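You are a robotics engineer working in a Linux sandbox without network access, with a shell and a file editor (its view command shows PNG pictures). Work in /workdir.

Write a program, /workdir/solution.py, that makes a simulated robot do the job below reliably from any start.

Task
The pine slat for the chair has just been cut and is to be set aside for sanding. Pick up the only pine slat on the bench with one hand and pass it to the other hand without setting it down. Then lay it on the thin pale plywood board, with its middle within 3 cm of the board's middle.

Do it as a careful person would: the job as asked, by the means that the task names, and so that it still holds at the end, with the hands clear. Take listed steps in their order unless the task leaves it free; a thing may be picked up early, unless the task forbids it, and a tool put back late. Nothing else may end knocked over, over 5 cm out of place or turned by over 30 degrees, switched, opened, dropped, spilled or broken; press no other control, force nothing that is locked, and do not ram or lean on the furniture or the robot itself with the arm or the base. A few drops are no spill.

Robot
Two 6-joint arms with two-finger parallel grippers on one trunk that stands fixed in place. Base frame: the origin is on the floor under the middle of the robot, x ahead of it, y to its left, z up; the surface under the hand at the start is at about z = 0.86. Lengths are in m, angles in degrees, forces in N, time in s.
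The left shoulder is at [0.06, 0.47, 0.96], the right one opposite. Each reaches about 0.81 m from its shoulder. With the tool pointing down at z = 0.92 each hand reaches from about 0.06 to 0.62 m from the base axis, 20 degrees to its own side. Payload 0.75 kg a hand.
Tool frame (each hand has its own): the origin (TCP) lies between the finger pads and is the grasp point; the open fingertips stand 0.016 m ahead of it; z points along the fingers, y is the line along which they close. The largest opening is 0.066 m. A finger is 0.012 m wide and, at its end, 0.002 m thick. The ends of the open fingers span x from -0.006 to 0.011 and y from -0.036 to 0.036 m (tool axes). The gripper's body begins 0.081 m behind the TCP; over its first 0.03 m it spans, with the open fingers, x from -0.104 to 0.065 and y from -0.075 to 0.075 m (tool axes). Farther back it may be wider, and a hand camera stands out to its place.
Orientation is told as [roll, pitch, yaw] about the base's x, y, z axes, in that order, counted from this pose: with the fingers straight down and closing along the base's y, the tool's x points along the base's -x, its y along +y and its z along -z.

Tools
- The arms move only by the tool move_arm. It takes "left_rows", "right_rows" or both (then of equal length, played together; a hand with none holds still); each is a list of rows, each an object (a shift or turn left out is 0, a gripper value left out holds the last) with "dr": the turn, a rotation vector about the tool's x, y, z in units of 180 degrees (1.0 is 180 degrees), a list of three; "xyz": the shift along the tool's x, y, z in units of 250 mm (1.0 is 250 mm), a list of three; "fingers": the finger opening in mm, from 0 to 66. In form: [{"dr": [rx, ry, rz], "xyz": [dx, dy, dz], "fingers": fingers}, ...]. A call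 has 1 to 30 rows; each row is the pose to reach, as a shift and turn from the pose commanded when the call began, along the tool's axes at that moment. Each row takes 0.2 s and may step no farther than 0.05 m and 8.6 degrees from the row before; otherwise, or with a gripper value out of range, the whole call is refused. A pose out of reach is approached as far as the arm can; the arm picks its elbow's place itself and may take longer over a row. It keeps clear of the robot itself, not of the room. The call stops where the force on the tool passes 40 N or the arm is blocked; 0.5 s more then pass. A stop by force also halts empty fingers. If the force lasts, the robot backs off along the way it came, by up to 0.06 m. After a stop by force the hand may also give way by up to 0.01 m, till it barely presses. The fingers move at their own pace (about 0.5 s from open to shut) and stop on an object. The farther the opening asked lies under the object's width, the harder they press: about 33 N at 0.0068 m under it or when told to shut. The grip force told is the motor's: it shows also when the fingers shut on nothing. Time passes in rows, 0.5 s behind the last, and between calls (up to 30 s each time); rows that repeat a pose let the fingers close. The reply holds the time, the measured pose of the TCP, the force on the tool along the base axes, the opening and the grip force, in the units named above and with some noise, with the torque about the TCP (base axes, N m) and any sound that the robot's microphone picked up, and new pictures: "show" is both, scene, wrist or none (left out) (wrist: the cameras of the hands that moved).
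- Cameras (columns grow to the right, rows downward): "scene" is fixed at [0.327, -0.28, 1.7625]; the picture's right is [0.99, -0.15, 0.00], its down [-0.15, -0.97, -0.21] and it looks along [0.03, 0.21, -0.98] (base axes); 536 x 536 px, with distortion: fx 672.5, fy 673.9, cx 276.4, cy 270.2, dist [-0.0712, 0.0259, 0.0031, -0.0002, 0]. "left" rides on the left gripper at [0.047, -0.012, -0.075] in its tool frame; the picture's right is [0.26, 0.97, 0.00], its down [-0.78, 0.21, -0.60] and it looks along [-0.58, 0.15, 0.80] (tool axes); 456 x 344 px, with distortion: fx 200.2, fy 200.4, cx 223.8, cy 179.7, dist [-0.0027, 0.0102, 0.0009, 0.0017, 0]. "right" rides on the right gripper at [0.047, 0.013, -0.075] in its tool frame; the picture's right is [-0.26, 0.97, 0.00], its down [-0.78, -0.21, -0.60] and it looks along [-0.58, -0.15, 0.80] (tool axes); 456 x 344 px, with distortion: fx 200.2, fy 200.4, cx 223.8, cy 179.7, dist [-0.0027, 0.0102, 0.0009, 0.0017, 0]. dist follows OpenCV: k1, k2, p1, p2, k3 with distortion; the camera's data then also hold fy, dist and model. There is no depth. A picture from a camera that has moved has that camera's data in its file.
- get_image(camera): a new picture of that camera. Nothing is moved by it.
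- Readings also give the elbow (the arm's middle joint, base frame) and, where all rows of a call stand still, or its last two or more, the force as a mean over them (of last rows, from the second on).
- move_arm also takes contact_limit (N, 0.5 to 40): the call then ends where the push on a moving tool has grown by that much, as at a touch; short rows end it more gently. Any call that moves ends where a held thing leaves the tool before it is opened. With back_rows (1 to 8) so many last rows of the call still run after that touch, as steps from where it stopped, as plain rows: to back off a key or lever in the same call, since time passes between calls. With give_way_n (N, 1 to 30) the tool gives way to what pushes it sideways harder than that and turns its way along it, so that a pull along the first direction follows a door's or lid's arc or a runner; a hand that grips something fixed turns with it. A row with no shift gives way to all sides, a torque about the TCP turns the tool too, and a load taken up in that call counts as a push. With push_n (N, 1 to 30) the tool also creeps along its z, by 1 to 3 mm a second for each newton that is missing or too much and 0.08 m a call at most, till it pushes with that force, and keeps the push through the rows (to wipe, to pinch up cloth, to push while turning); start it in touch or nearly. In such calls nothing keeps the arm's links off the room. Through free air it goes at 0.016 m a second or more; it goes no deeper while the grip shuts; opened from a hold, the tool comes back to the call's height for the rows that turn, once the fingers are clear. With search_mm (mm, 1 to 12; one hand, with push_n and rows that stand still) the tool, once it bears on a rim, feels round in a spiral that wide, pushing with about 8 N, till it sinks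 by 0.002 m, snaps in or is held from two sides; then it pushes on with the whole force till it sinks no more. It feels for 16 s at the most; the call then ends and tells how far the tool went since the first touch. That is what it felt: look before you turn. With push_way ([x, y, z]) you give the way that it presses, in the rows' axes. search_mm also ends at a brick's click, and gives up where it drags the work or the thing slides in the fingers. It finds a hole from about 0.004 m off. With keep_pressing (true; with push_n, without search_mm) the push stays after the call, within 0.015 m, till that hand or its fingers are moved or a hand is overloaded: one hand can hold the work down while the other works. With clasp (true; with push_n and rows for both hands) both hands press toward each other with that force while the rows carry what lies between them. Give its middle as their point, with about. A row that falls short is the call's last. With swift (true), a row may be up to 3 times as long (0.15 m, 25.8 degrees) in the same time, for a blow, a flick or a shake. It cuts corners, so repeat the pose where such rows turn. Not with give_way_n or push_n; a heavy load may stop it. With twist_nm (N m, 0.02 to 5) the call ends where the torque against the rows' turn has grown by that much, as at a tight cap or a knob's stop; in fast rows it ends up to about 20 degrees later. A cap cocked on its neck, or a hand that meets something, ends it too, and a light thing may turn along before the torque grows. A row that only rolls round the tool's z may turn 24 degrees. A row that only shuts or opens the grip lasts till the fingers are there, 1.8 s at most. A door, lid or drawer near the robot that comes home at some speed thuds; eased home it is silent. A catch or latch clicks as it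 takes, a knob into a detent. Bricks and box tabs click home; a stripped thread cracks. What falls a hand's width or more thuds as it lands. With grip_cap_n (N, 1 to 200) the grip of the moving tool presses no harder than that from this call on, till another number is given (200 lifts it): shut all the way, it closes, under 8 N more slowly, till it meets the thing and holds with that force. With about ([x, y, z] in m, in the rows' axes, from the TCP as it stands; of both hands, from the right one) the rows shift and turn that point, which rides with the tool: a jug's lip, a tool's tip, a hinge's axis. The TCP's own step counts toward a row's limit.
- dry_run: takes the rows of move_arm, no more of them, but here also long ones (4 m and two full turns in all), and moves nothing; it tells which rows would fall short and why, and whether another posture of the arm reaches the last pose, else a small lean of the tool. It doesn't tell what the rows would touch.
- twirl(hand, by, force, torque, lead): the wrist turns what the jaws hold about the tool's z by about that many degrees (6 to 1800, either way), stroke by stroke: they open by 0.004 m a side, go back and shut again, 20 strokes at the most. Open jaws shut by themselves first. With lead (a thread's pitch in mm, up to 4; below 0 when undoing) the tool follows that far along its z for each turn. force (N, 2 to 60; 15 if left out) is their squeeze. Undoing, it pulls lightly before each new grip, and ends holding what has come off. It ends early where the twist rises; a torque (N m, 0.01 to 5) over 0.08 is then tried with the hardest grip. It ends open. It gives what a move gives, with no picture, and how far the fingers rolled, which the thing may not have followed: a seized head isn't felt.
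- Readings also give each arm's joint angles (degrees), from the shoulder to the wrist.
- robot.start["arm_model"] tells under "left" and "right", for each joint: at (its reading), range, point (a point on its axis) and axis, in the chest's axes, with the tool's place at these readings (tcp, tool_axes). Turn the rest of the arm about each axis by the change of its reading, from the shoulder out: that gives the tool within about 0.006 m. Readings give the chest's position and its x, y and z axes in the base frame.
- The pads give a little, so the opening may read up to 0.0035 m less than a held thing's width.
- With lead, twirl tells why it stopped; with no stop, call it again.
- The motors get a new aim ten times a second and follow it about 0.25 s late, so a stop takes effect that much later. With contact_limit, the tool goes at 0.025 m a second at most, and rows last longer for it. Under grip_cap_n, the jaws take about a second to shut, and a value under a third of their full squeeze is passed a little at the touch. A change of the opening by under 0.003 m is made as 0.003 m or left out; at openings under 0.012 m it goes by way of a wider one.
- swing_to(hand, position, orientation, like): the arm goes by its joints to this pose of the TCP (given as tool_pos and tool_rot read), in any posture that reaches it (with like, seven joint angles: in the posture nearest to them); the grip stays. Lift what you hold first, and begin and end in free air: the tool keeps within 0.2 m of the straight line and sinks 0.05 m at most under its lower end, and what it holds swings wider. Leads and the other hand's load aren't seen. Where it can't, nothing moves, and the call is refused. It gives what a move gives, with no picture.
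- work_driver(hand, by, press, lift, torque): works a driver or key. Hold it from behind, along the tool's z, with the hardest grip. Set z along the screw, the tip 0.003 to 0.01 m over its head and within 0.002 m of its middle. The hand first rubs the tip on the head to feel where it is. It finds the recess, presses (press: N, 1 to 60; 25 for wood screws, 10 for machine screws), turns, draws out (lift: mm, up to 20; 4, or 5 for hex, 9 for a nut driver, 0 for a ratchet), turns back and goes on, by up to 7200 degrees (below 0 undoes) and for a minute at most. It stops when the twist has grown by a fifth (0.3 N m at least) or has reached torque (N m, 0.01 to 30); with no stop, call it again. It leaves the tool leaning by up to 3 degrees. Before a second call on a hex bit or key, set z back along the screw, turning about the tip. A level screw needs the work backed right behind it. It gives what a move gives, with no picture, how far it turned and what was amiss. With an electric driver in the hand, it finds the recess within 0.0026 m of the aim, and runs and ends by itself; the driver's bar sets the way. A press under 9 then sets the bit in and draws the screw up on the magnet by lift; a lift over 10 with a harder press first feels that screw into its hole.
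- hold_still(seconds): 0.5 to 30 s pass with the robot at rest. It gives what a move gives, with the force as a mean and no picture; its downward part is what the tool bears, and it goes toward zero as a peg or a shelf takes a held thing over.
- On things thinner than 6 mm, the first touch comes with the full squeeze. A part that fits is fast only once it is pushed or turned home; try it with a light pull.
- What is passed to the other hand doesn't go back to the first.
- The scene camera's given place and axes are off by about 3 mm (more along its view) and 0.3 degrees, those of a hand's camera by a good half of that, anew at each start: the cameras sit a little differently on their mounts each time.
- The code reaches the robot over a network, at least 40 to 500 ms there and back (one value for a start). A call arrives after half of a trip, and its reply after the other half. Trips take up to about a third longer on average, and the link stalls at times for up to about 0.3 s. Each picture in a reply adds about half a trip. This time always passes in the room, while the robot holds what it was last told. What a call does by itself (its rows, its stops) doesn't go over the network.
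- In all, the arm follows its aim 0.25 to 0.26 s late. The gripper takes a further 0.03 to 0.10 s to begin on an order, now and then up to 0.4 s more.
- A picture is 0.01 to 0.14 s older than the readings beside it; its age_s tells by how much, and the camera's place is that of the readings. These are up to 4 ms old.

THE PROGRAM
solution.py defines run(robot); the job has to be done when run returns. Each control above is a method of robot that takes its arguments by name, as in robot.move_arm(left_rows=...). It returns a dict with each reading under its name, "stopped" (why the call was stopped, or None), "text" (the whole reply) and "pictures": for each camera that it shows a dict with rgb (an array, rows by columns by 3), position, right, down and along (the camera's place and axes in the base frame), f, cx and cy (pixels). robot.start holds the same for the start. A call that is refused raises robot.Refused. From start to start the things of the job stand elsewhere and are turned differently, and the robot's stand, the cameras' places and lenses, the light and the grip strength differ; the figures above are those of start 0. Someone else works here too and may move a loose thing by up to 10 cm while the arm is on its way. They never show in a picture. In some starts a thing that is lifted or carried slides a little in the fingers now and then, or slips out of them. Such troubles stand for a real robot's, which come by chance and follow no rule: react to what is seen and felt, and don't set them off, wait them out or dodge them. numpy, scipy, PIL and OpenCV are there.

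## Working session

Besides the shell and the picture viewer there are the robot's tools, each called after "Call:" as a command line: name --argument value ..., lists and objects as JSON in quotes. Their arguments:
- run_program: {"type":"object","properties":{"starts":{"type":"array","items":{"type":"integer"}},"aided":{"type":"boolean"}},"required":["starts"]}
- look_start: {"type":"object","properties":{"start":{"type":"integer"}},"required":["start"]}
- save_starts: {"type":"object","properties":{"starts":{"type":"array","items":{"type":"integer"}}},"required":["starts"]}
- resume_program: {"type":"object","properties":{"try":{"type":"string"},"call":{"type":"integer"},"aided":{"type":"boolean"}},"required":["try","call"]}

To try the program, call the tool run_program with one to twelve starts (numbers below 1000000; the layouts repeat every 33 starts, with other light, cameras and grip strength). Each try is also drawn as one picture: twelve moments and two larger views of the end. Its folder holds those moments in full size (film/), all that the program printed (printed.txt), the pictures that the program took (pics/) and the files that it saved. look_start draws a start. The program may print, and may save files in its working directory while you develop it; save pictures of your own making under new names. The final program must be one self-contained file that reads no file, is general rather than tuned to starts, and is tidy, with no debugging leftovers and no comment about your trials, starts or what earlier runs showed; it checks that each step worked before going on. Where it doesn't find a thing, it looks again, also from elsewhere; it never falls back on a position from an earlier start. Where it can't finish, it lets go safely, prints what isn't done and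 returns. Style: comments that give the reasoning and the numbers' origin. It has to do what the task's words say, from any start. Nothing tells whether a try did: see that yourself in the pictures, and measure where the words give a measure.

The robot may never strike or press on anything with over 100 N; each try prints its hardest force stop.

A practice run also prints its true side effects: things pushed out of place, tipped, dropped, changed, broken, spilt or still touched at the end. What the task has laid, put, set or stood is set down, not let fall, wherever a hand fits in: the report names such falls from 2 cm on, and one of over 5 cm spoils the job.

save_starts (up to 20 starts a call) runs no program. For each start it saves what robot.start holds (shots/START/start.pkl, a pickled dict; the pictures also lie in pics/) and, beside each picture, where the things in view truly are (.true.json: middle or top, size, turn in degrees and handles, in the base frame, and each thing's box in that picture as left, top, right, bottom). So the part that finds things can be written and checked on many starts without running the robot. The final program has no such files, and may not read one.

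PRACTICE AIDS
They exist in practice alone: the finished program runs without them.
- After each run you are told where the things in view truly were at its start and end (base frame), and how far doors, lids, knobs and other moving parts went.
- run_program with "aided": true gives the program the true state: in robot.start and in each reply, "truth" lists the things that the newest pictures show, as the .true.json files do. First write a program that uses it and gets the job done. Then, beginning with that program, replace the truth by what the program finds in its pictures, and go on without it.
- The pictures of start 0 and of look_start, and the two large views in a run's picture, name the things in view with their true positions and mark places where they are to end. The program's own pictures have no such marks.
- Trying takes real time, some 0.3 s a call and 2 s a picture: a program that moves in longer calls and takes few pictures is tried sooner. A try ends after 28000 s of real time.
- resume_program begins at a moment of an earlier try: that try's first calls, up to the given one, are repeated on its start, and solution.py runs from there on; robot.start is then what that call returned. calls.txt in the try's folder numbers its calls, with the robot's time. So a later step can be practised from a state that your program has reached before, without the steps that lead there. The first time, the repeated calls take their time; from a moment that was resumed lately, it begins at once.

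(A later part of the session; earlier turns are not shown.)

View /workdir/dev/m0.png

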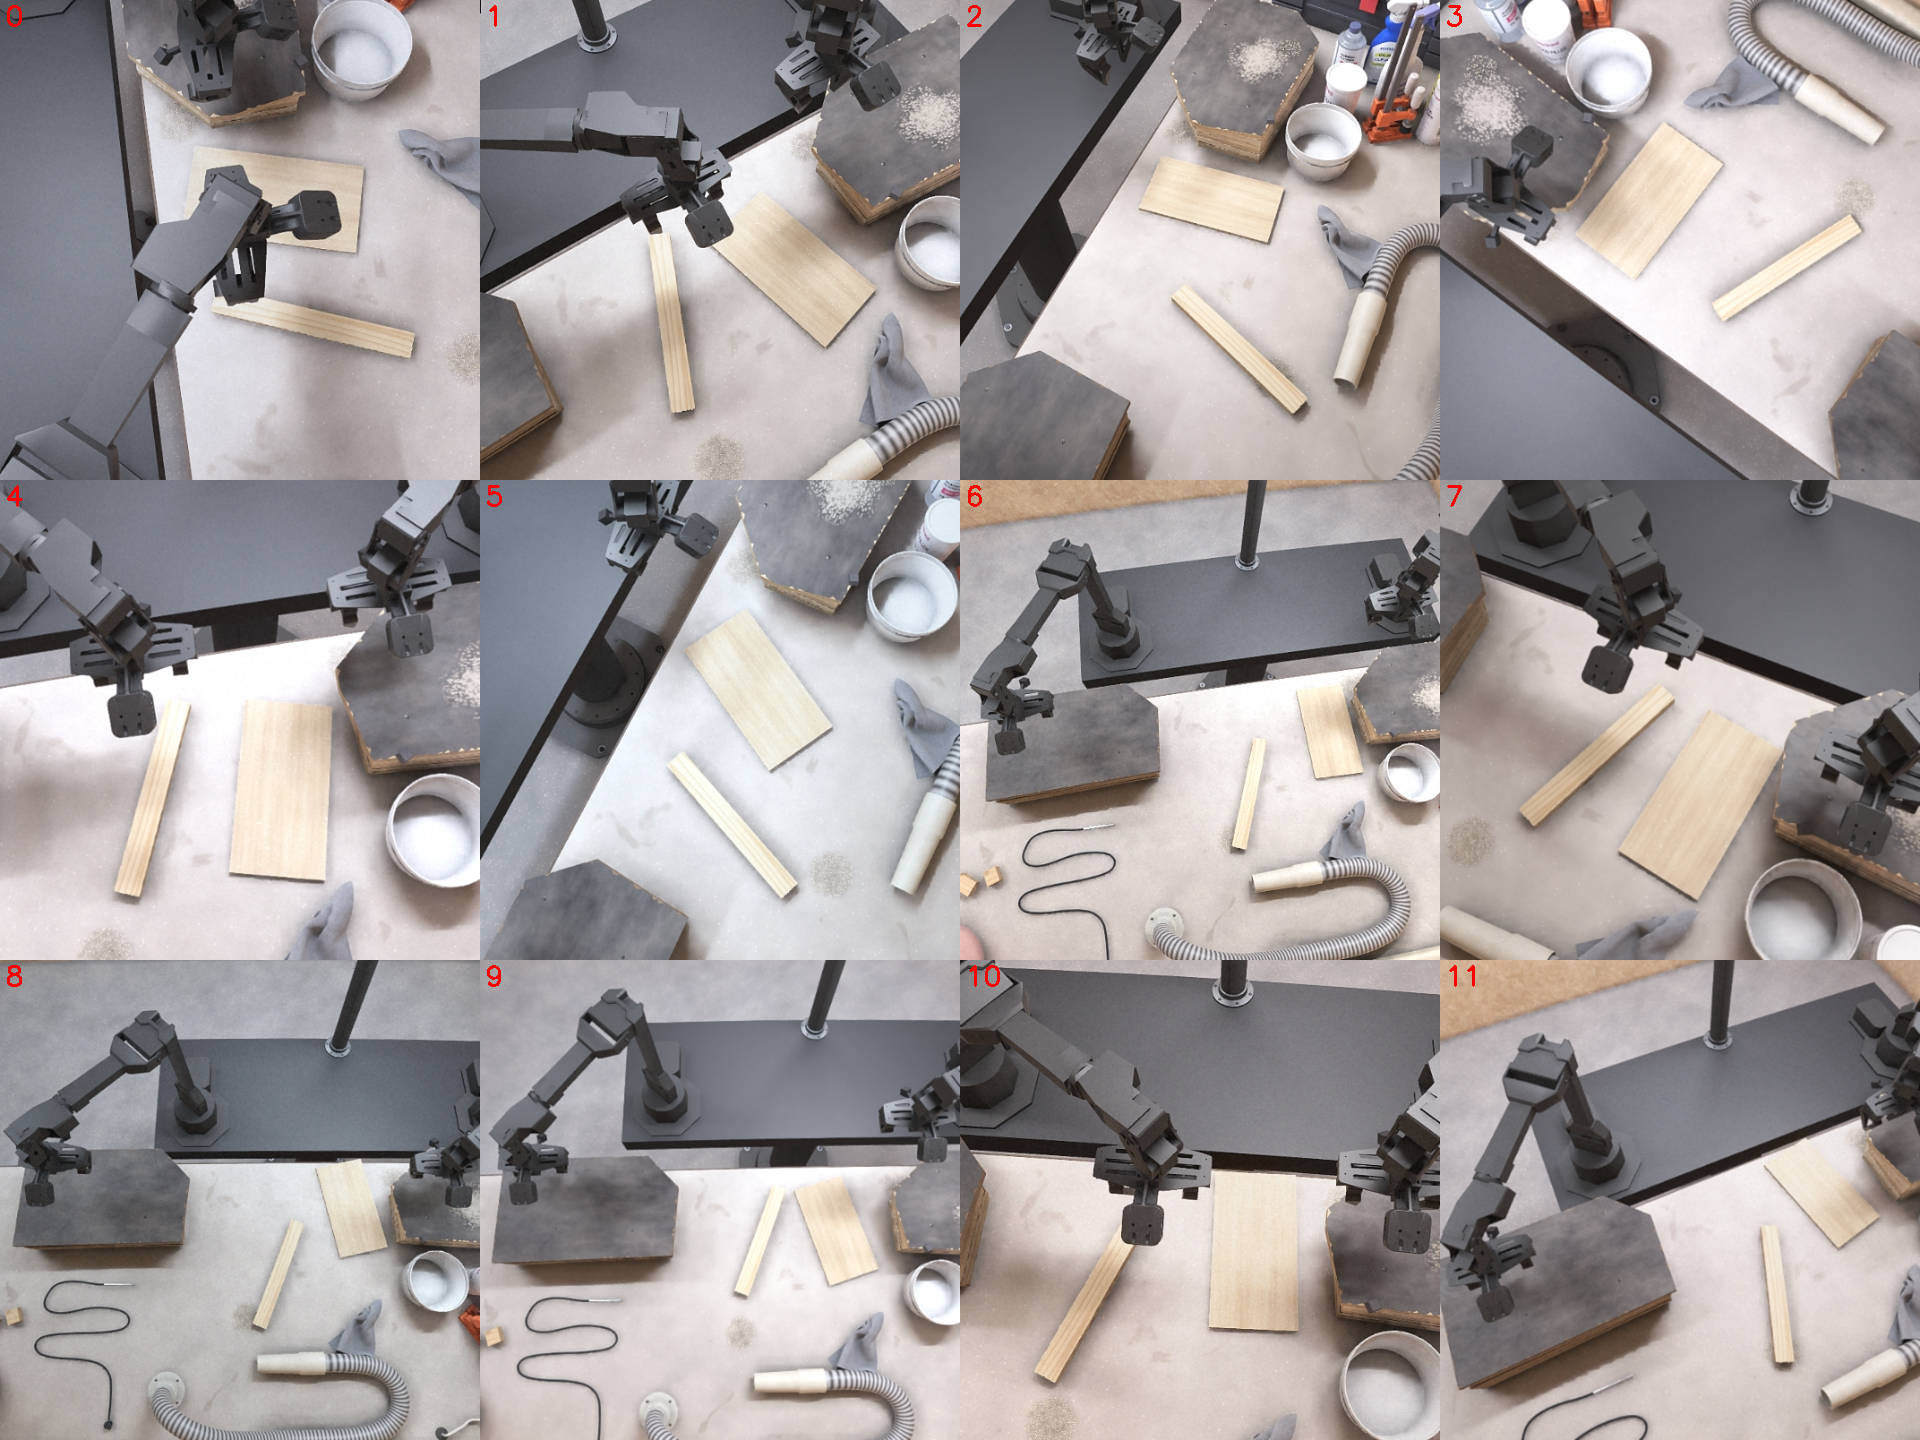

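View /workdir/dev/m1.png

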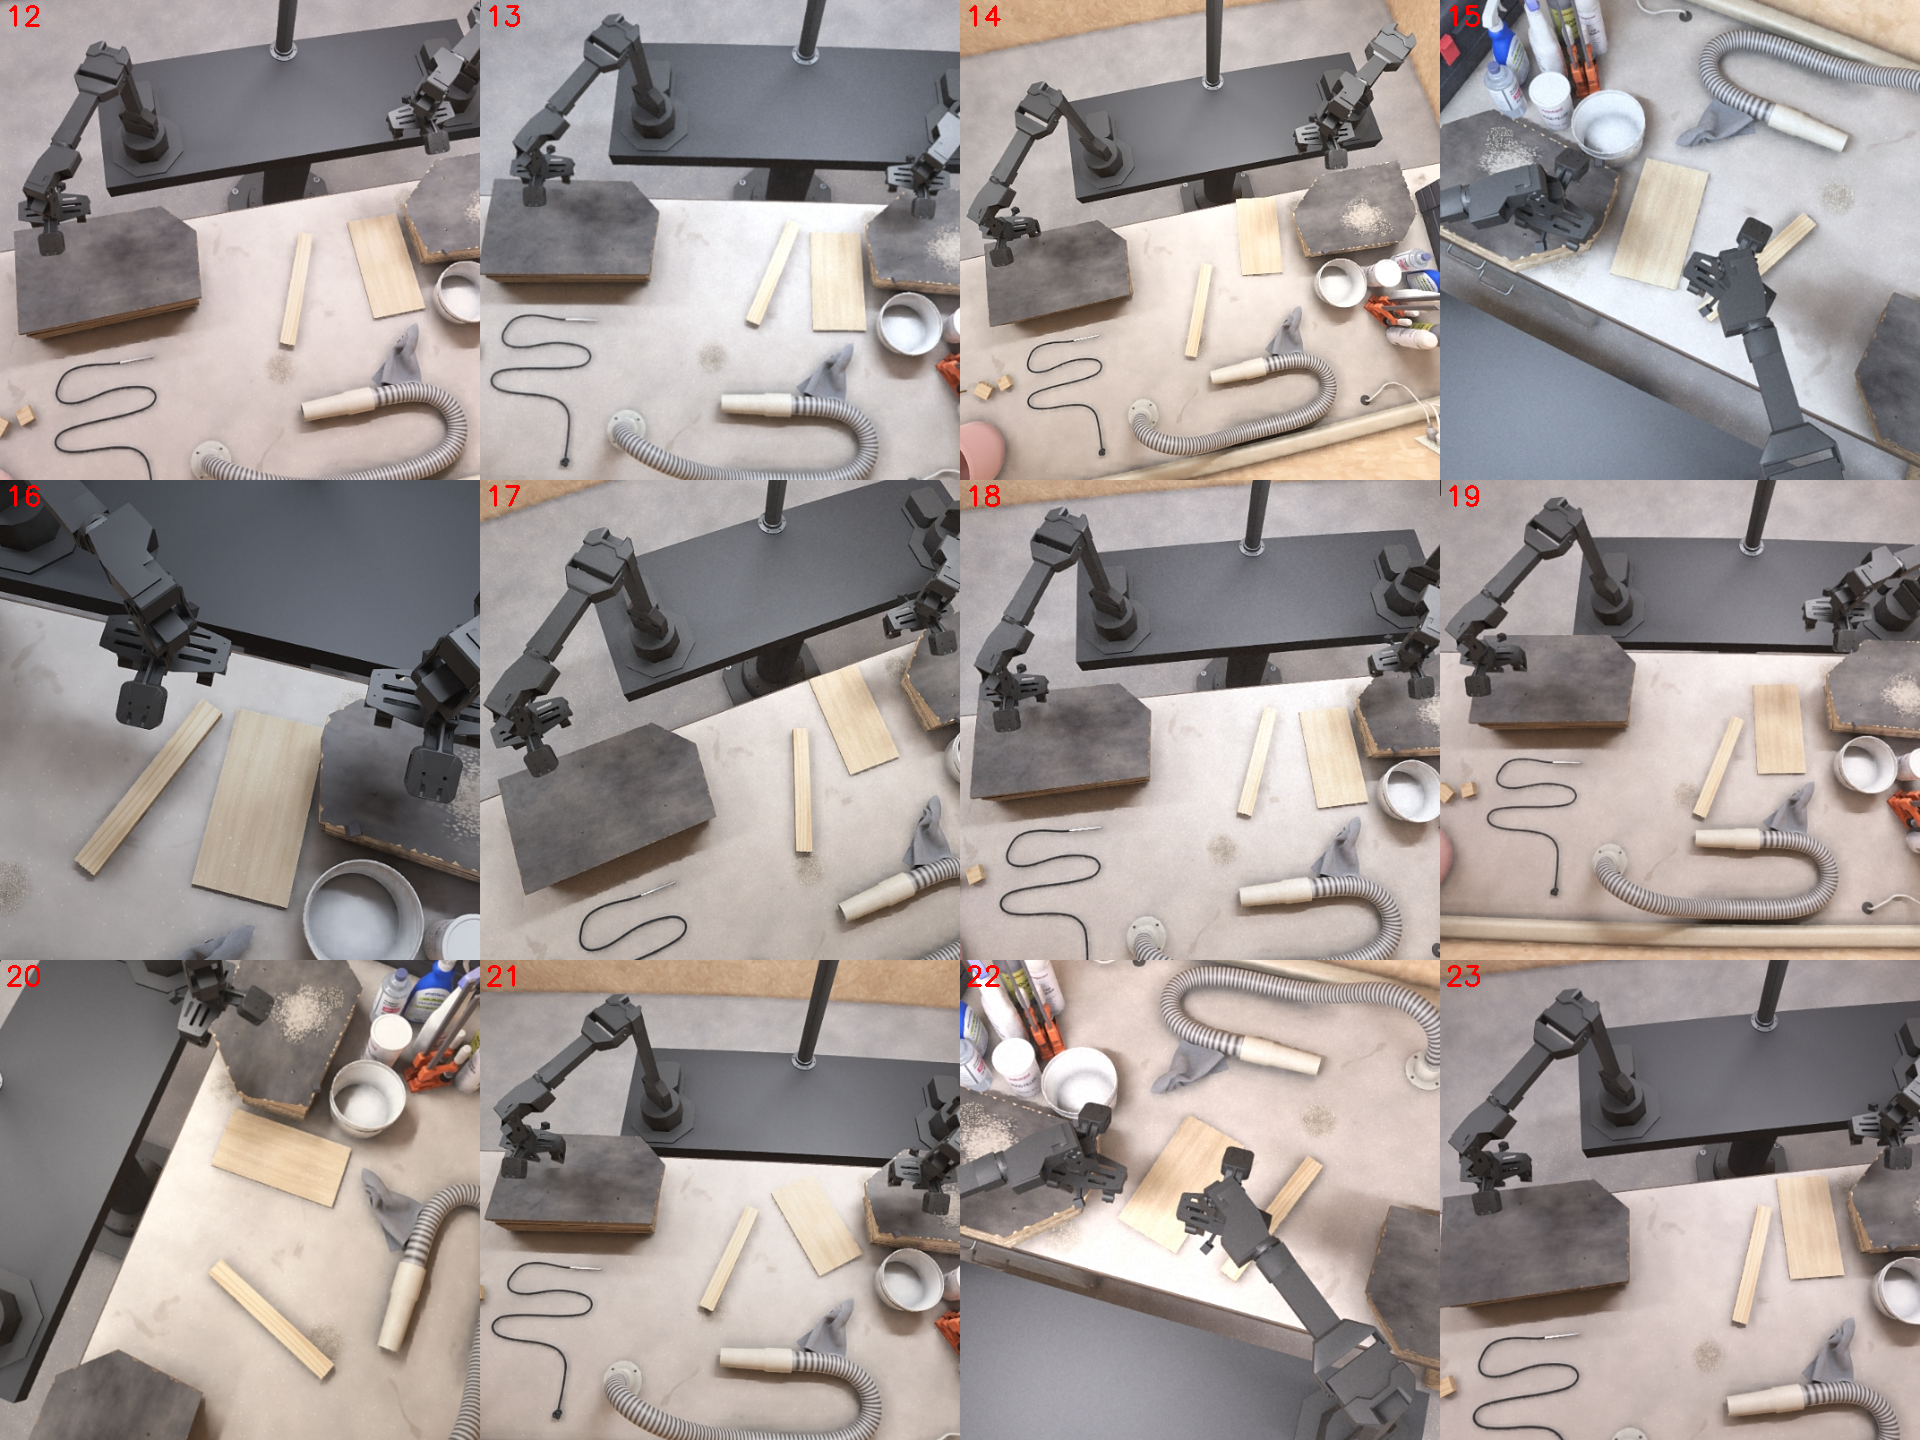

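View /workdir/dev/m2.png

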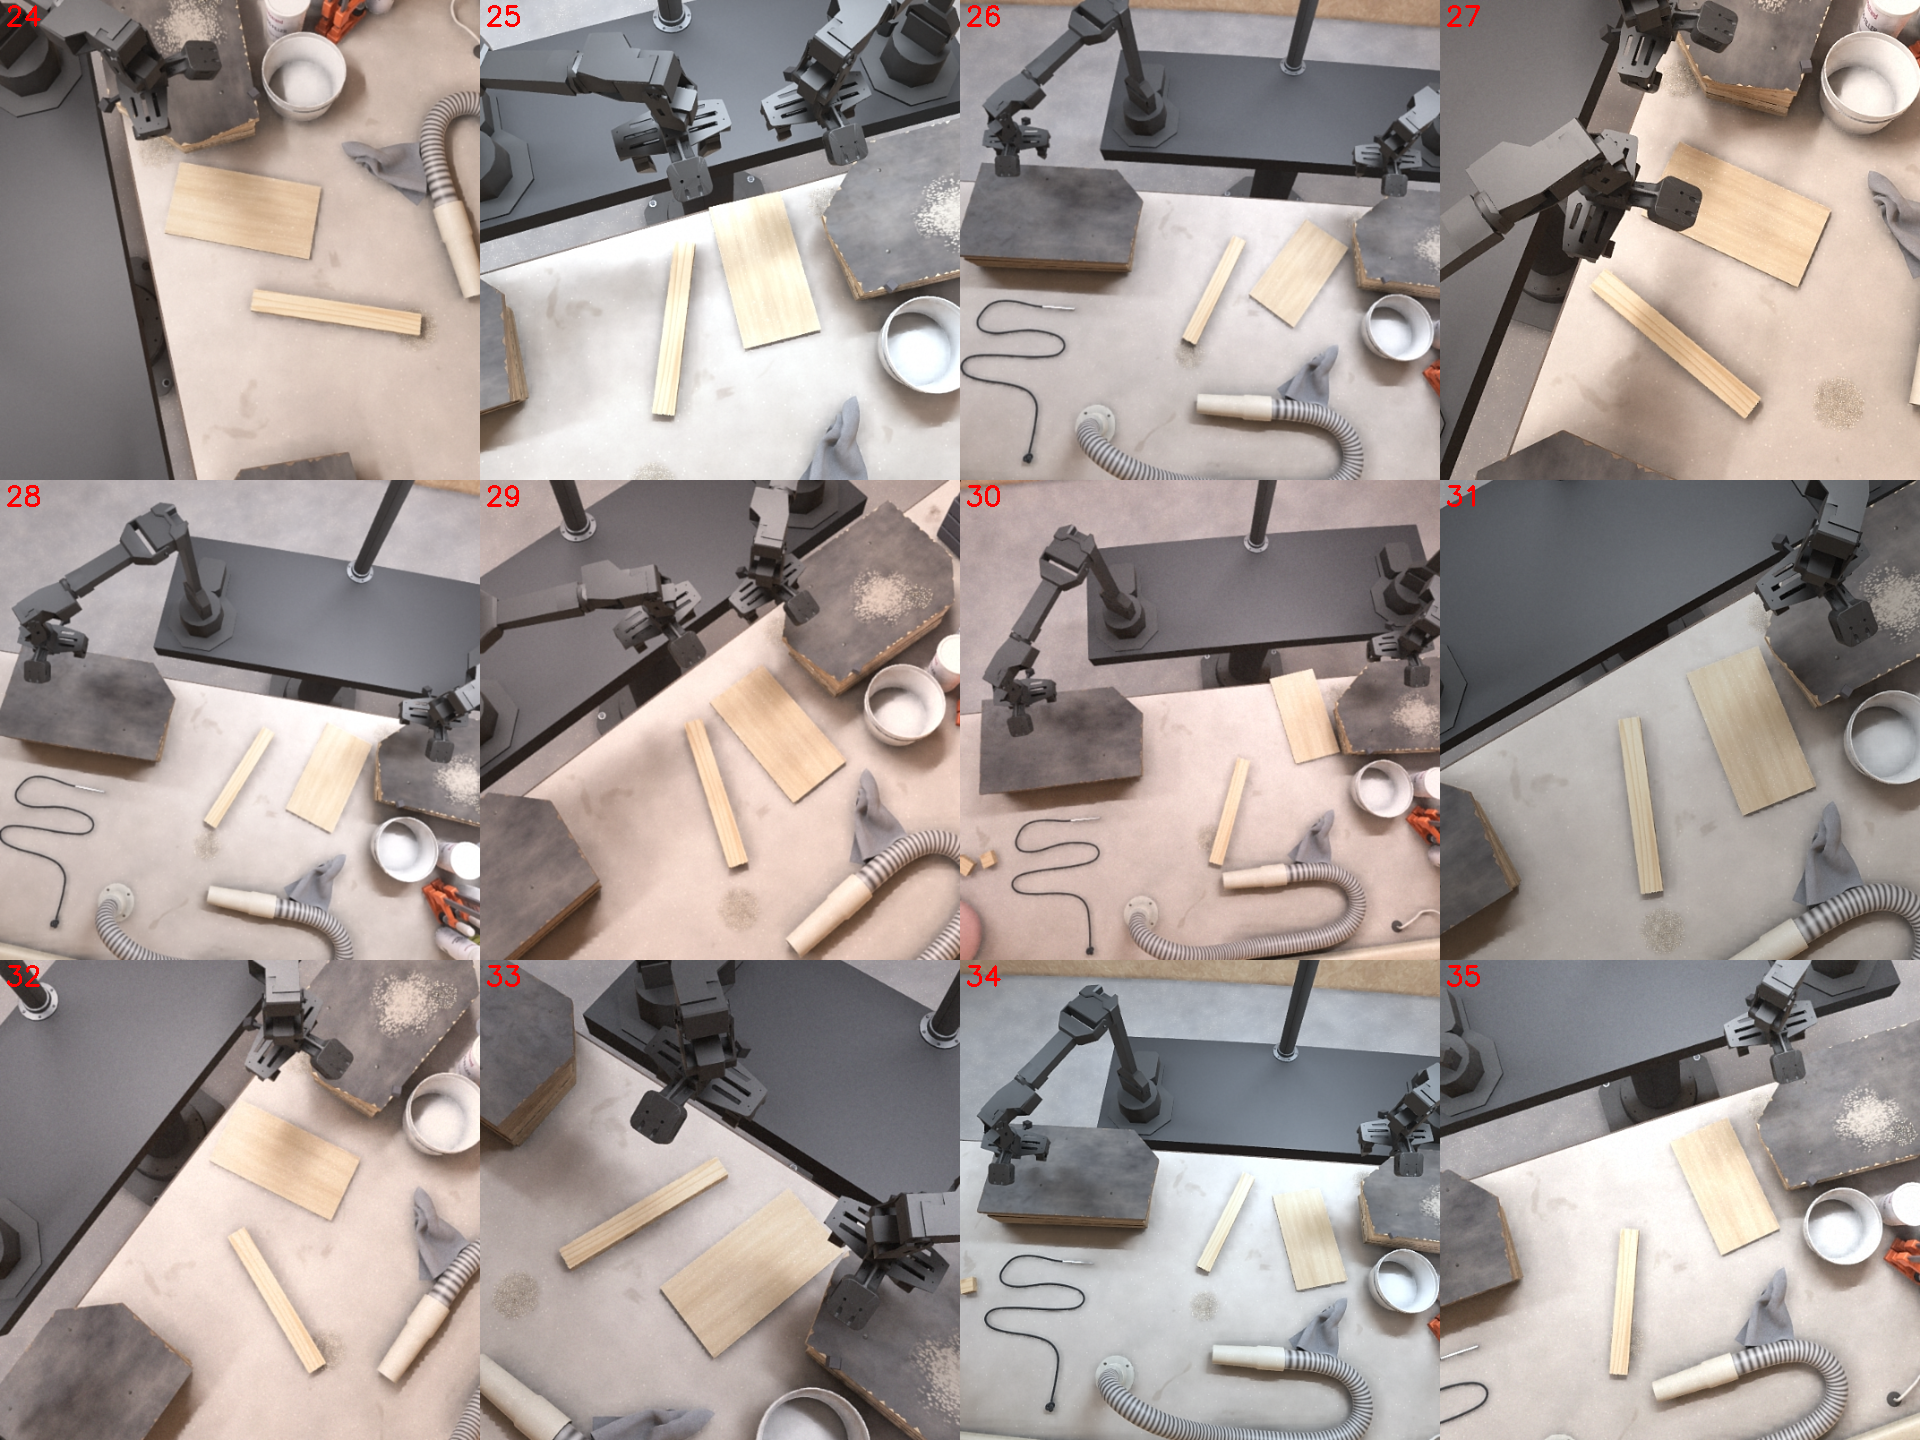

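```bash
cd /workdir; cat > dev/t1.py <<'E'
import pickle, json, numpy as np, cv2
for s in [0,6,14,19,30]:
    t=json.load(open(f'shots/{s}/pics/000_scene.true.json'))['things']
    print(s)
    for x in t: print('   ',x['name'],x.get('centre'),x.get('size'),x.get('foot_top_z'))
    if s==6: break
for s in range(33):
    t=json.load(open(f'shots/{s}/pics/000_scene.true.json'))['things']
    g=lambda n:[x for x in t if n in x['name']]
    p=g('pail'); b=g('plywood')[0]; sl=g('slat')[0]
    off=np.array(p[0]['centre'][:2])-[0.58,0.178] if p else np.array([np.nan]*2)
    print(s,'off',off.round(3),'board rel',(np.array(b['centre'][:2])-off).round(3),(b['yaw'])%180-90,'dL %.3f'%np.hypot(b['centre'][0]-.06,b['centre'][1]-.47),'slat rel',(np.array(sl['centre'][:2])-off).round(3),'dR %.3f'%np.hypot(sl['centre'][0]-.06,sl['centre'][1]+.47))
ims=[]
for s in [1,2,4,7,10,16,25,27]:
    d=pickle.load(open(f'shots/{s}/start.pkl','rb'))
    ims.append(np.vstack([d['pictures'][c]['rgb'][...,::-1] for c in ('right','left')]))
cv2.imwrite('dev/w.png',np.vstack([np.hstack(ims[:4]),np.hstack(ims[4:])]))
E
python3 dev/t1.py
```

```text
0
    rough cut pine slat [0.436, -0.231, 0.87] [0.3, 0.038, 0.02] [0.86, 0.88]
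    plywood shim [0.411, -0.032, 0.864] [0.14, 0.27, 0.009] [0.86, 0.869]
    spare clamp pad [0.475, 0.137, 0.974] [0.022, 0.016, 0.008] [0.97, 0.977]
    white pail [0.58, 0.178, 0.903] [0.154, 0.15, 0.086] [0.86, 0.946]
    filler tub lid [0.582, 0.315, 0.972] [0.088, 0.088, 0.01] [0.967, 0.977]
    wood filler tub [0.582, 0.315, 0.917] [0.08, 0.08, 0.113] [0.86, 0.973]
    rubbing alcohol bottle [0.56, 0.425, 0.939] [0.064, 0.064, 0.158] [0.86, 1.018]
    bar clamp [0.687, 0.321, 1.029] [0.096, 0.027, 0.338] [0.86, 1.198]
    bar clamp jaw [0.679, 0.314, 0.934] None None
    bar clamp [0.707, 0.297, 1.027] [0.096, 0.027, 0.335] [0.86, 1.195]
    grey shop rag [0.698, -0.016, 0.874] None None
    bar clamp jaw [0.698, 0.291, 0.928] None None
    bar clamp screw handle [0.713, 0.342, 0.983] None None
6
    rough cut pine slat [0.6, -0.153, 0.87] [0.3, 0.038, 0.02] [0.86, 0.88]
    plywood shim [0.461, 0.109, 0.864] [0.14, 0.27, 0.009] [0.86, 0.869]
    spare clamp pad [0.525, 0.238, 0.974] [0.022, 0.016, 0.008] [0.97, 0.977]
    steel lacing needle [0.629, -0.568, 0.863] [0.085, 0.006, 0.006] [0.859, 0.867]
    white pail [0.63, 0.278, 0.903] [0.154, 0.15, 0.086] [0.86, 0.946]
    lacing cord [0.751, -0.662, 0.863] None None
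    filler tub lid [0.632, 0.415, 0.972] [0.088, 0.088, 0.01] [0.967, 0.977]
    pine offcut [0.715, -0.85, 0.87] [0.034, 0.038, 0.02] [0.86, 0.88]
0 off [0. 0.] board rel [ 0.411 -0.032] -16.0 dL 0.613 slat rel [ 0.436 -0.231] dR 0.446
1 off [0.  0.1] board rel [ 0.463 -0.047] 14.0 dL 0.580 slat rel [ 0.434 -0.273] dR 0.478
2 off [nan nan] board rel [nan nan] 6.0 dL 0.632 slat rel [nan nan] dR 0.663
3 off [0.05 0.05] board rel [ 0.438 -0.011] -1.0 dL 0.607 slat rel [ 0.479 -0.288] dR 0.523
4 off [0.05 0.  ] board rel [ 0.467 -0.025] -15.0 dL 0.674 slat rel [ 0.447 -0.22 ] dR 0.503
5 off [nan nan] board rel [nan nan] -29.0 dL 0.635 slat rel [nan nan] dR 0.570
6 off [0.05 0.1 ] board rel [0.411 0.009] -2.0 dL 0.540 slat rel [ 0.55  -0.253] dR 0.626
7 off [0.   0.05] board rel [ 0.465 -0.013] -8.0 dL 0.593 slat rel [ 0.461 -0.194] dR 0.517
8 off [0. 0.] board rel [ 0.364 -0.014] 11.0 dL 0.572 slat rel [ 0.549 -0.227] dR 0.546
9 off [0.05 0.05] board rel [ 0.405 -0.055] 17.0 dL 0.618 slat rel [ 0.428 -0.258] dR 0.493
10 off [0.  0.1] board rel [ 0.367 -0.029] 2.0 dL 0.503 slat rel [ 0.462 -0.28 ] dR 0.496
11 off [0.   0.05] board rel [ 0.371 -0.051] 11.0 dL 0.564 slat rel [ 0.545 -0.273] dR 0.544
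12 off [0.1 0.1] board rel [0.454 0.012] 0.0 dL 0.610 slat rel [ 0.473 -0.235] dR 0.613
13 off [0.1  0.05] board rel [0.454 0.012] 0.0 dL 0.641 slat rel [ 0.436 -0.159] dR 0.597
14 off [0.1  0.05] board rel [ 0.36  -0.031] -9.0 dL 0.603 slat rel [ 0.563 -0.285] dR 0.647
15 off [0.05 0.  ] board rel [ 0.451 -0.005] 11.0 dL 0.648 slat rel [ 0.447 -0.229] dR 0.499
16 off [0.   0.05] board rel [0.454 0.012] 0.0 dL 0.567 slat rel [ 0.468 -0.154] dR 0.548
17 off [0.1 0. ] board rel [ 0.366 -0.058] -1.0 dL 0.666 slat rel [ 0.485 -0.259] dR 0.566
18 off [0.1 0.1] board rel [0.454 0.012] 0.0 dL 0.610 slat rel [ 0.444 -0.196] dR 0.612
19 off [0.  0.1] board rel [ 0.465 -0.047] 2.0 dL 0.581 slat rel [ 0.58  -0.224] dR 0.625
20 off [0.05 0.05] board rel [0.454 0.012] 0.0 dL 0.603 slat rel [ 0.546 -0.314] dR 0.574
21 off [0.   0.05] board rel [ 0.416 -0.043] 29.0 dL 0.584 slat rel [ 0.526 -0.277] dR 0.526
22 off [0.   0.05] board rel [ 0.451 -0.078] -16.0 dL 0.633 slat rel [ 0.425 -0.275] dR 0.440
23 off [0.1 0. ] board rel [ 0.381 -0.012] -3.0 dL 0.640 slat rel [ 0.459 -0.177] dR 0.579
24 off [0.  0.1] board rel [ 0.414 -0.035] -24.0 dL 0.538 slat rel [ 0.53  -0.259] dR 0.564
25 off [0.05 0.05] board rel [ 0.363 -0.035] -3.0 dL 0.576 slat rel [ 0.42  -0.216] dR 0.510
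26 off [0.1  0.05] board rel [ 0.435 -0.045] -34.0 dL 0.665 slat rel [ 0.499 -0.266] dR 0.596
27 off [0.05 0.1 ] board rel [ 0.438 -0.083] -8.0 dL 0.623 slat rel [ 0.405 -0.308] dR 0.474
28 off [0.05 0.  ] board rel [ 0.426 -0.022] -17.0 dL 0.644 slat rel [ 0.47  -0.265] dR 0.504
29 off [0.05 0.05] board rel [ 0.449 -0.036] -2.0 dL 0.633 slat rel [ 0.465 -0.213] dR 0.549
30 off [0.1  0.05] board rel [0.338 0.007] 9.0 dL 0.560 slat rel [ 0.594 -0.25 ] dR 0.689
31 off [0.   0.05] board rel [ 0.444 -0.012] -9.0 dL 0.578 slat rel [ 0.459 -0.245] dR 0.485
32 off [0.05 0.1 ] board rel [ 0.38  -0.068] 10.0 dL 0.573 slat rel [ 0.529 -0.299] dR 0.585
```

View /workdir/dev/w.png

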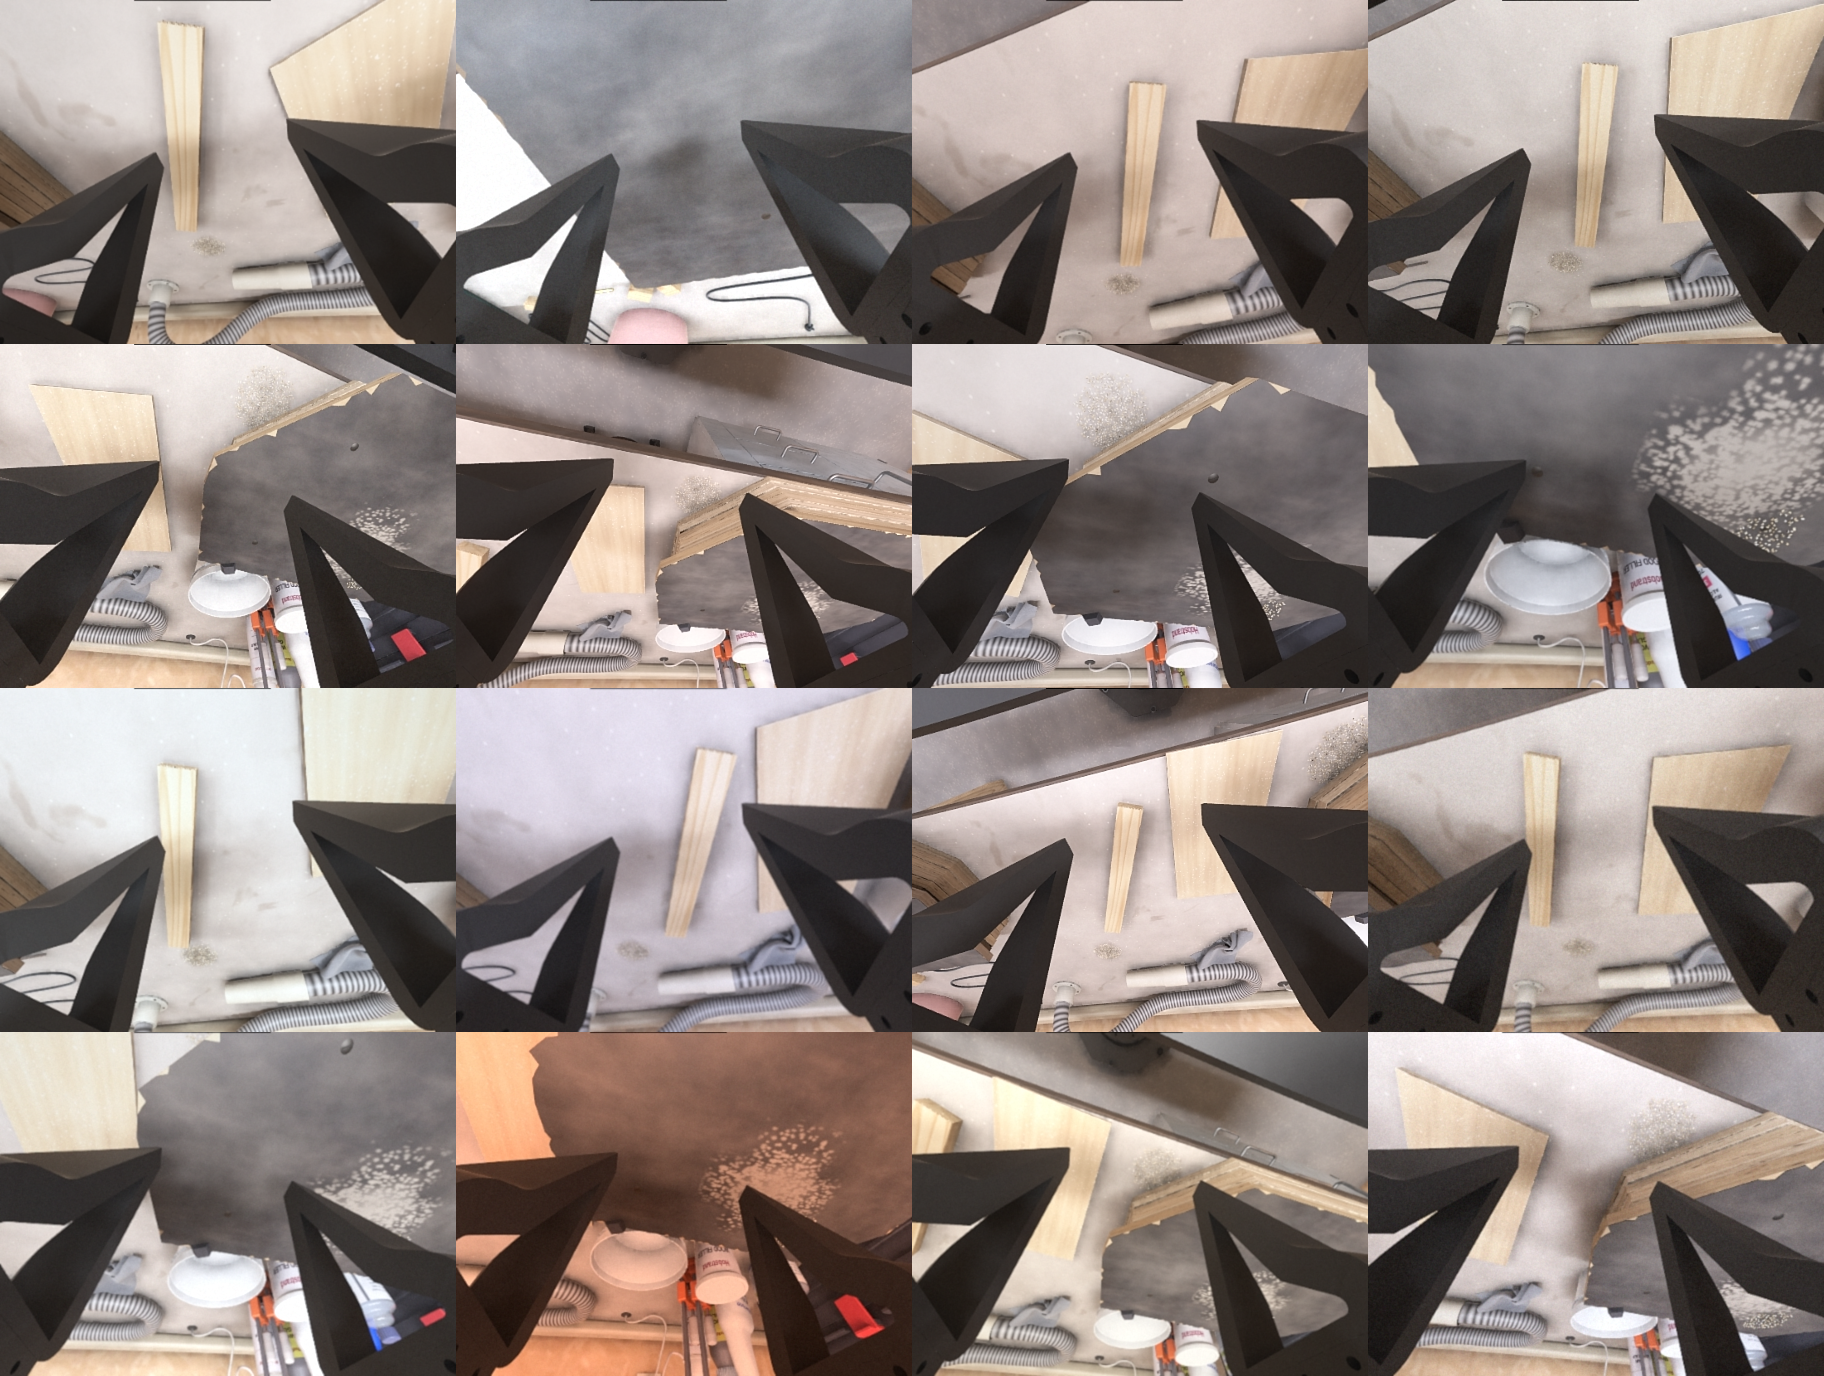

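```bash
cd /workdir; cat > solution.py <<'E'
import pickle, numpy as np
from scipy.spatial.transform import Rotation as Rot
R0=np.diag([-1.,1,-1])
def frame(yaw,tilt): return Rot.from_euler('ZY',[yaw,-tilt],degrees=True).as_matrix()@R0
class B:
    def __init__(s,robot):
        s.r=robot; s.last=robot.start; s.log=[('start',robot.start)]
        s.cmd={h:s.pose(h) for h in ('left','right')}
    def pose(s,h):
        return np.array(s.last[h+'_tool_pos']),Rot.from_euler('xyz',s.last[h+'_tool_rot'],degrees=True).as_matrix()@R0
    def rep(s,tag,h):
        p,R=s.pose(h); c,Rc=s.cmd[h]; l=s.last
        tr=[(t['centre'],t.get('yaw'),t.get('tilt'),t.get('foot_top_z')) for t in l.get('truth',[]) if 'slat' in t['name']] if isinstance(l.get('truth'),list) else l.get('truth')
        print(tag,h,'t',l['time_s'],'p',p,'err mm',((p-c)*1000).round(1),'rot err',np.degrees(Rot.from_matrix(R@Rc.T).as_rotvec()).round(1),'F',l[h+'_contact_force'],'w',l[h+'_gripper_width'],l[h+'_grip_force'],l['stopped'],tr)
        s.log.append((tag,l))
    def go(s,h,p,R,tag='',fingers=None,step=0.035,show='none',hold=0,**kw):
        c,Rc=s.cmd[h]
        d=Rc.T@(np.array(p)-c); w=Rot.from_matrix(Rc.T@R).as_rotvec()
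        n=int(max(1,np.ceil(np.linalg.norm(d)/step),np.ceil(np.degrees(np.linalg.norm(w))/6)))
        rows=[dict(xyz=list(d*k/n/0.25),dr=list(w*k/n/np.pi)) for k in list(range(1,n+1))+[n]*hold]
        if fingers is not None:
            for r in rows: r['fingers']=fingers
        s.last=s.r.move_arm(**{h+'_rows':rows},show=show,**kw)
        s.cmd[h]=(np.array(p),R); s.rep(tag,h)
    def to(s,h,p,R,tag='',show='both',**kw):
        s.go(h,p,R,tag,**kw)
        for i in range(2):
            m,Rm=s.pose(h); c,Rc=s.cmd[h]
            s.go(h,c+(p-m),R@Rm.T@Rc,tag+' fix',show=show if i==1 else 'none')
            m,Rm=s.pose(h); print('    resid',((m-p)*1000).round(1),np.degrees(Rot.from_matrix(Rm@R.T).as_rotvec()).round(1))
    def rel(s,h,d,tag='',**kw):
        c,Rc=s.cmd[h]; s.go(h,c+d,Rc,tag,**kw)
def run(robot):
    b=B(robot)
    try: main(b)
    finally: pickle.dump(b.log,open('log.pkl','wb'))
def main(b):
    tr=b.last['truth']; print(type(tr))
    sl=[t for t in tr if 'slat' in t['name']][0]; bo=[t for t in tr if 'plywood' in t['name']][0]
    yaw=sl['yaw']; u=np.array([np.cos(np.radians(yaw)),np.sin(np.radians(yaw)),0]); Z=np.array([0,0,1.])
    T=30; off=0.065
    g=np.array(sl['centre'])-off*u; g[2]=0.88
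    p,R=b.pose('right'); b.go('right',[p[0],p[1],1.06],R,'up')
    b.to('right',g+Z*0.15,frame(yaw,0),'look')
    b.to('right',g+Z*0.08,frame(yaw,T),'pre')
    b.to('right',g+Z*0.035,frame(yaw,T),'pre2')
    b.rel('right',-Z*0.03,'down',show='both',step=0.01)
    b.rel('right',-Z*0.03,'touch',show='both',contact_limit=5,step=0.005)
    print(b.last['text'])
    b.cmd['right']=b.pose('right')
    b.rel('right',Z*0.003,'back')
    b.rel('right',Z*0,'close',fingers=0,hold=3,show='both')
    b.rel('right',Z*0.05,'lift',step=0.015,show='both')
    b.rel('right',Z*0.05,'lift',step=0.015,show='both')
    H=np.array([0.40,-0.10,0.98]); Y=np.array([0,1.,0])
    b.to('right',H-Y*off,frame(90,T),'hand')
    p,R=b.pose('left'); b.go('left',[p[0],p[1],1.10],R,'up')
    b.to('left',H+Y*(off+0.06)+Z*0.08,frame(-90,T),'lpre')
    b.to('left',H+Y*off+Z*0.04,frame(-90,T),'lpre2')
    print(b.last['text'])
E
```

```text
(no output)
```

Call:
run_program --starts '[0]' --aided true

```text
start 0: the program ran to its end; ended at 45 s after 26 calls; force stops 0; side effects: held slat is still touched; picture: runs/003_start0/film.png
truly, at the start (base frame, m): rough cut pine slat middle [0.436, -0.231, 0.87], turned -22.0 degrees; plywood shim middle [0.411, -0.032, 0.864], turned 74.0 degrees; spare clamp pad middle [0.475, 0.137, 0.974], turned -65.0 degrees; white pail middle [0.58, 0.178, 0.903], turned -90.0 degrees; filler tub lid middle [0.582, 0.315, 0.972], turned -60.0 degrees; wood filler tub middle [0.582, 0.315, 0.917], turned -60.0 degrees; rubbing alcohol bottle middle [0.56, 0.425, 0.939], turned -55.0 degrees; bar clamp middle [0.687, 0.321, 1.029], turned 39.0 degrees; bar clamp jaw middle [0.679, 0.314, 0.934], slid to -0.0006 (shut -0.016, open 0.227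); bar clamp middle [0.707, 0.297, 1.027], turned 35.0 degrees; grey shop rag middle [0.698, -0.016, 0.874], its own corners [[0.624, 0.045, 0.88], [0.677, -0.015, 0.861], [0.735, -0.102, 0.861], [0.774, 0.018, 0.872]], 40% lying open; bar clamp jaw middle [0.698, 0.291, 0.928], slid to -0.0006 (shut -0.01, open 0.23); bar clamp screw handle middle [0.713, 0.342, 0.983], turned to 0.0 degrees (shut -180.0, open 1440.0)
truly, at the end (base frame, m): rough cut pine slat middle [0.398, -0.111, 0.964], turned 93.0 degrees; plywood shim middle [0.411, -0.032, 0.864], turned 74.0 degrees; spare clamp pad middle [0.475, 0.137, 0.974], turned -65.0 degrees; white pail middle [0.58, 0.178, 0.903], turned -90.0 degrees; grey shop rag middle [0.698, -0.016, 0.874], its own corners [[0.624, 0.045, 0.88], [0.677, -0.015, 0.861], [0.735, -0.102, 0.861], [0.774, 0.018, 0.872]], 40% lying open; vacuum nozzle middle [0.78, -0.205, 0.887], turned -90.0 degrees; filler tub lid middle [0.582, 0.315, 0.972], turned -60.0 degrees; wood filler tub middle [0.582, 0.315, 0.917], turned -60.0 degrees; bar clamp middle [0.707, 0.297, 1.027], turned 35.0 degrees
truly, parts that move: bar clamp jaw slides from -16 (shut) to 227 (open) mm: -0.6 at the start, -0.6 to -0.6 on the way, -0.6 at the end; bar clamp jaw slides from -10 (shut) to 230 (open) mm: -0.6 at the start, -0.6 to -0.6 on the way, -0.6 at the end; bar clamp screw handle turns from -180 (shut) to 1440 (open) degrees: 0 at the start, 0 to 0 on the way, 0 at the end
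-1.3  1.3] [-0.2  0.2  0.2]
hand fix right t 32.1 p [ 0.4021 -0.1639  0.9809] err mm [ 1.7 -3.   2.7] rot err [-0.8  0.5  0.2] F [-0.8, -1.5, 1.7] w 0.0374 33.2 None [([0.399, -0.111, 0.966], 93.0, 5, [0.948, 0.984])]
    resid [2.1 1.1 0.9] [ 0.1 -0.2 -0.1]
up left t 34.0 p [0.3325 0.1197 1.1007] err mm [-2.   3.7  0.7] rot err [-0.3 -0.3  0.1] F [-14.6, 17.8, -12.7] w 0.0659 0.0 None [([0.399, -0.111, 0.966], 93.0, 5, [0.948, 0.984])]
lpre left t 38.0 p [0.3971 0.0276 1.0622] err mm [-2.9  2.6  2.2] rot err [0.1 0.  0.2] F [-17.6, 16.2, -9.5] w 0.0659 0.0 None [([0.398, -0.111, 0.965], 93.0, 5, [0.947, 0.983])]
lpre fix left t 39.1 p [0.4002 0.0247 1.0593] err mm [-2.7  2.3  1.5] rot err [0.1 0.1 0.1] F [-17.7, 17.1, -9.8] w 0.0659 0.1 None [([0.398, -0.111, 0.965], 93.0, 5, [0.947, 0.983])]
    resid [ 0.2 -0.3 -0.7] [ 0.   0.1 -0.1]
lpre fix left t 40.2 p [0.4009 0.0245 1.0604] err mm [-1.8  1.8  1.9] rot err [-0.1  0.  -0.3] F [-18.0, 16.9, -9.5] w 0.0659 0.1 None [([0.398, -0.111, 0.965], 93.0, 5, [0.946, 0.983])]
    resid [ 0.9 -0.5  0.4] [-0.2 -0.1 -0.4]
lpre2 left t 41.9 p [ 0.3995 -0.0307  1.0214] err mm [-0.5  4.3  1.4] rot err [ 0.1  0.3 -0. ] F [-17.2, 22.5, -7.8] w 0.0659 0.1 None [([0.398, -0.111, 0.964], 93.0, 5, [0.946, 0.983])]
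lpre2 fix left t 43.2 p [ 0.4013 -0.036   1.0205] err mm [0.8 3.3 1.9] rot err [-0.   0.3  0. ] F [-9.5, 12.6, -3.0] w 0.0659 0.0 None [([0.398, -0.111, 0.964], 93.0, 5, [0.946, 0.983])]
    resid [ 1.3 -1.   0.5] [-0.1 -0.   0.1]
lpre2 fix left t 44.2 p [ 0.4008 -0.0371  1.0182] err mm [1.6 1.2 0.1] rot err [-0.  -0.1  0.2] F [0.4, 0.3, 1.8] w 0.0659 0.0 None [([0.398, -0.111, 0.964], 93.0, 5, [0.945, 0.983])]
    resid [ 0.8 -2.1 -1.8] [-0.  -0.3  0.1]
time_s: 44.2
left_tool_pos: [0.4008, -0.0371, 1.0182]
left_tool_rot: [0.4, -30.0, -90.1]
left_contact_force: [0.4, 0.3, 1.8]
left_ft_torque: [-0.14, 0.03, 0.0]
left_gripper_width: 0.0659
left_grip_force: 0.0
left_joint angles: [50.2, 38.1, 0.0, 45.7, 19.3, 73.0, -41.8]
left_elbow: [0.209, 0.292, 1.1589]
right_tool_pos: [0.4016, -0.1636, 0.9787]
right_tool_rot: [0.0, -30.1, 90.0]
right_contact_force: [-2.5, -1.2, 0.9]
right_ft_torque: [-0.18, 0.12, 0.11]
right_gripper_width: 0.0374
right_grip_force: 32.6
right_joint angles: [31.2, 10.6, 0.0, 97.3, 29.9, 59.2, -71.6]
right_elbow: [0.1569, -0.411, 1.244]
left joints allow a turn about the tool's z of: [130.0, -210.0]
chest position: [-0.0, -0.0, 0.9599]
chest axes: [[1.0, 0.0, 0.0], [0.0, 1.0, 0.0], [0.0, 0.0, 1.0]]
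```

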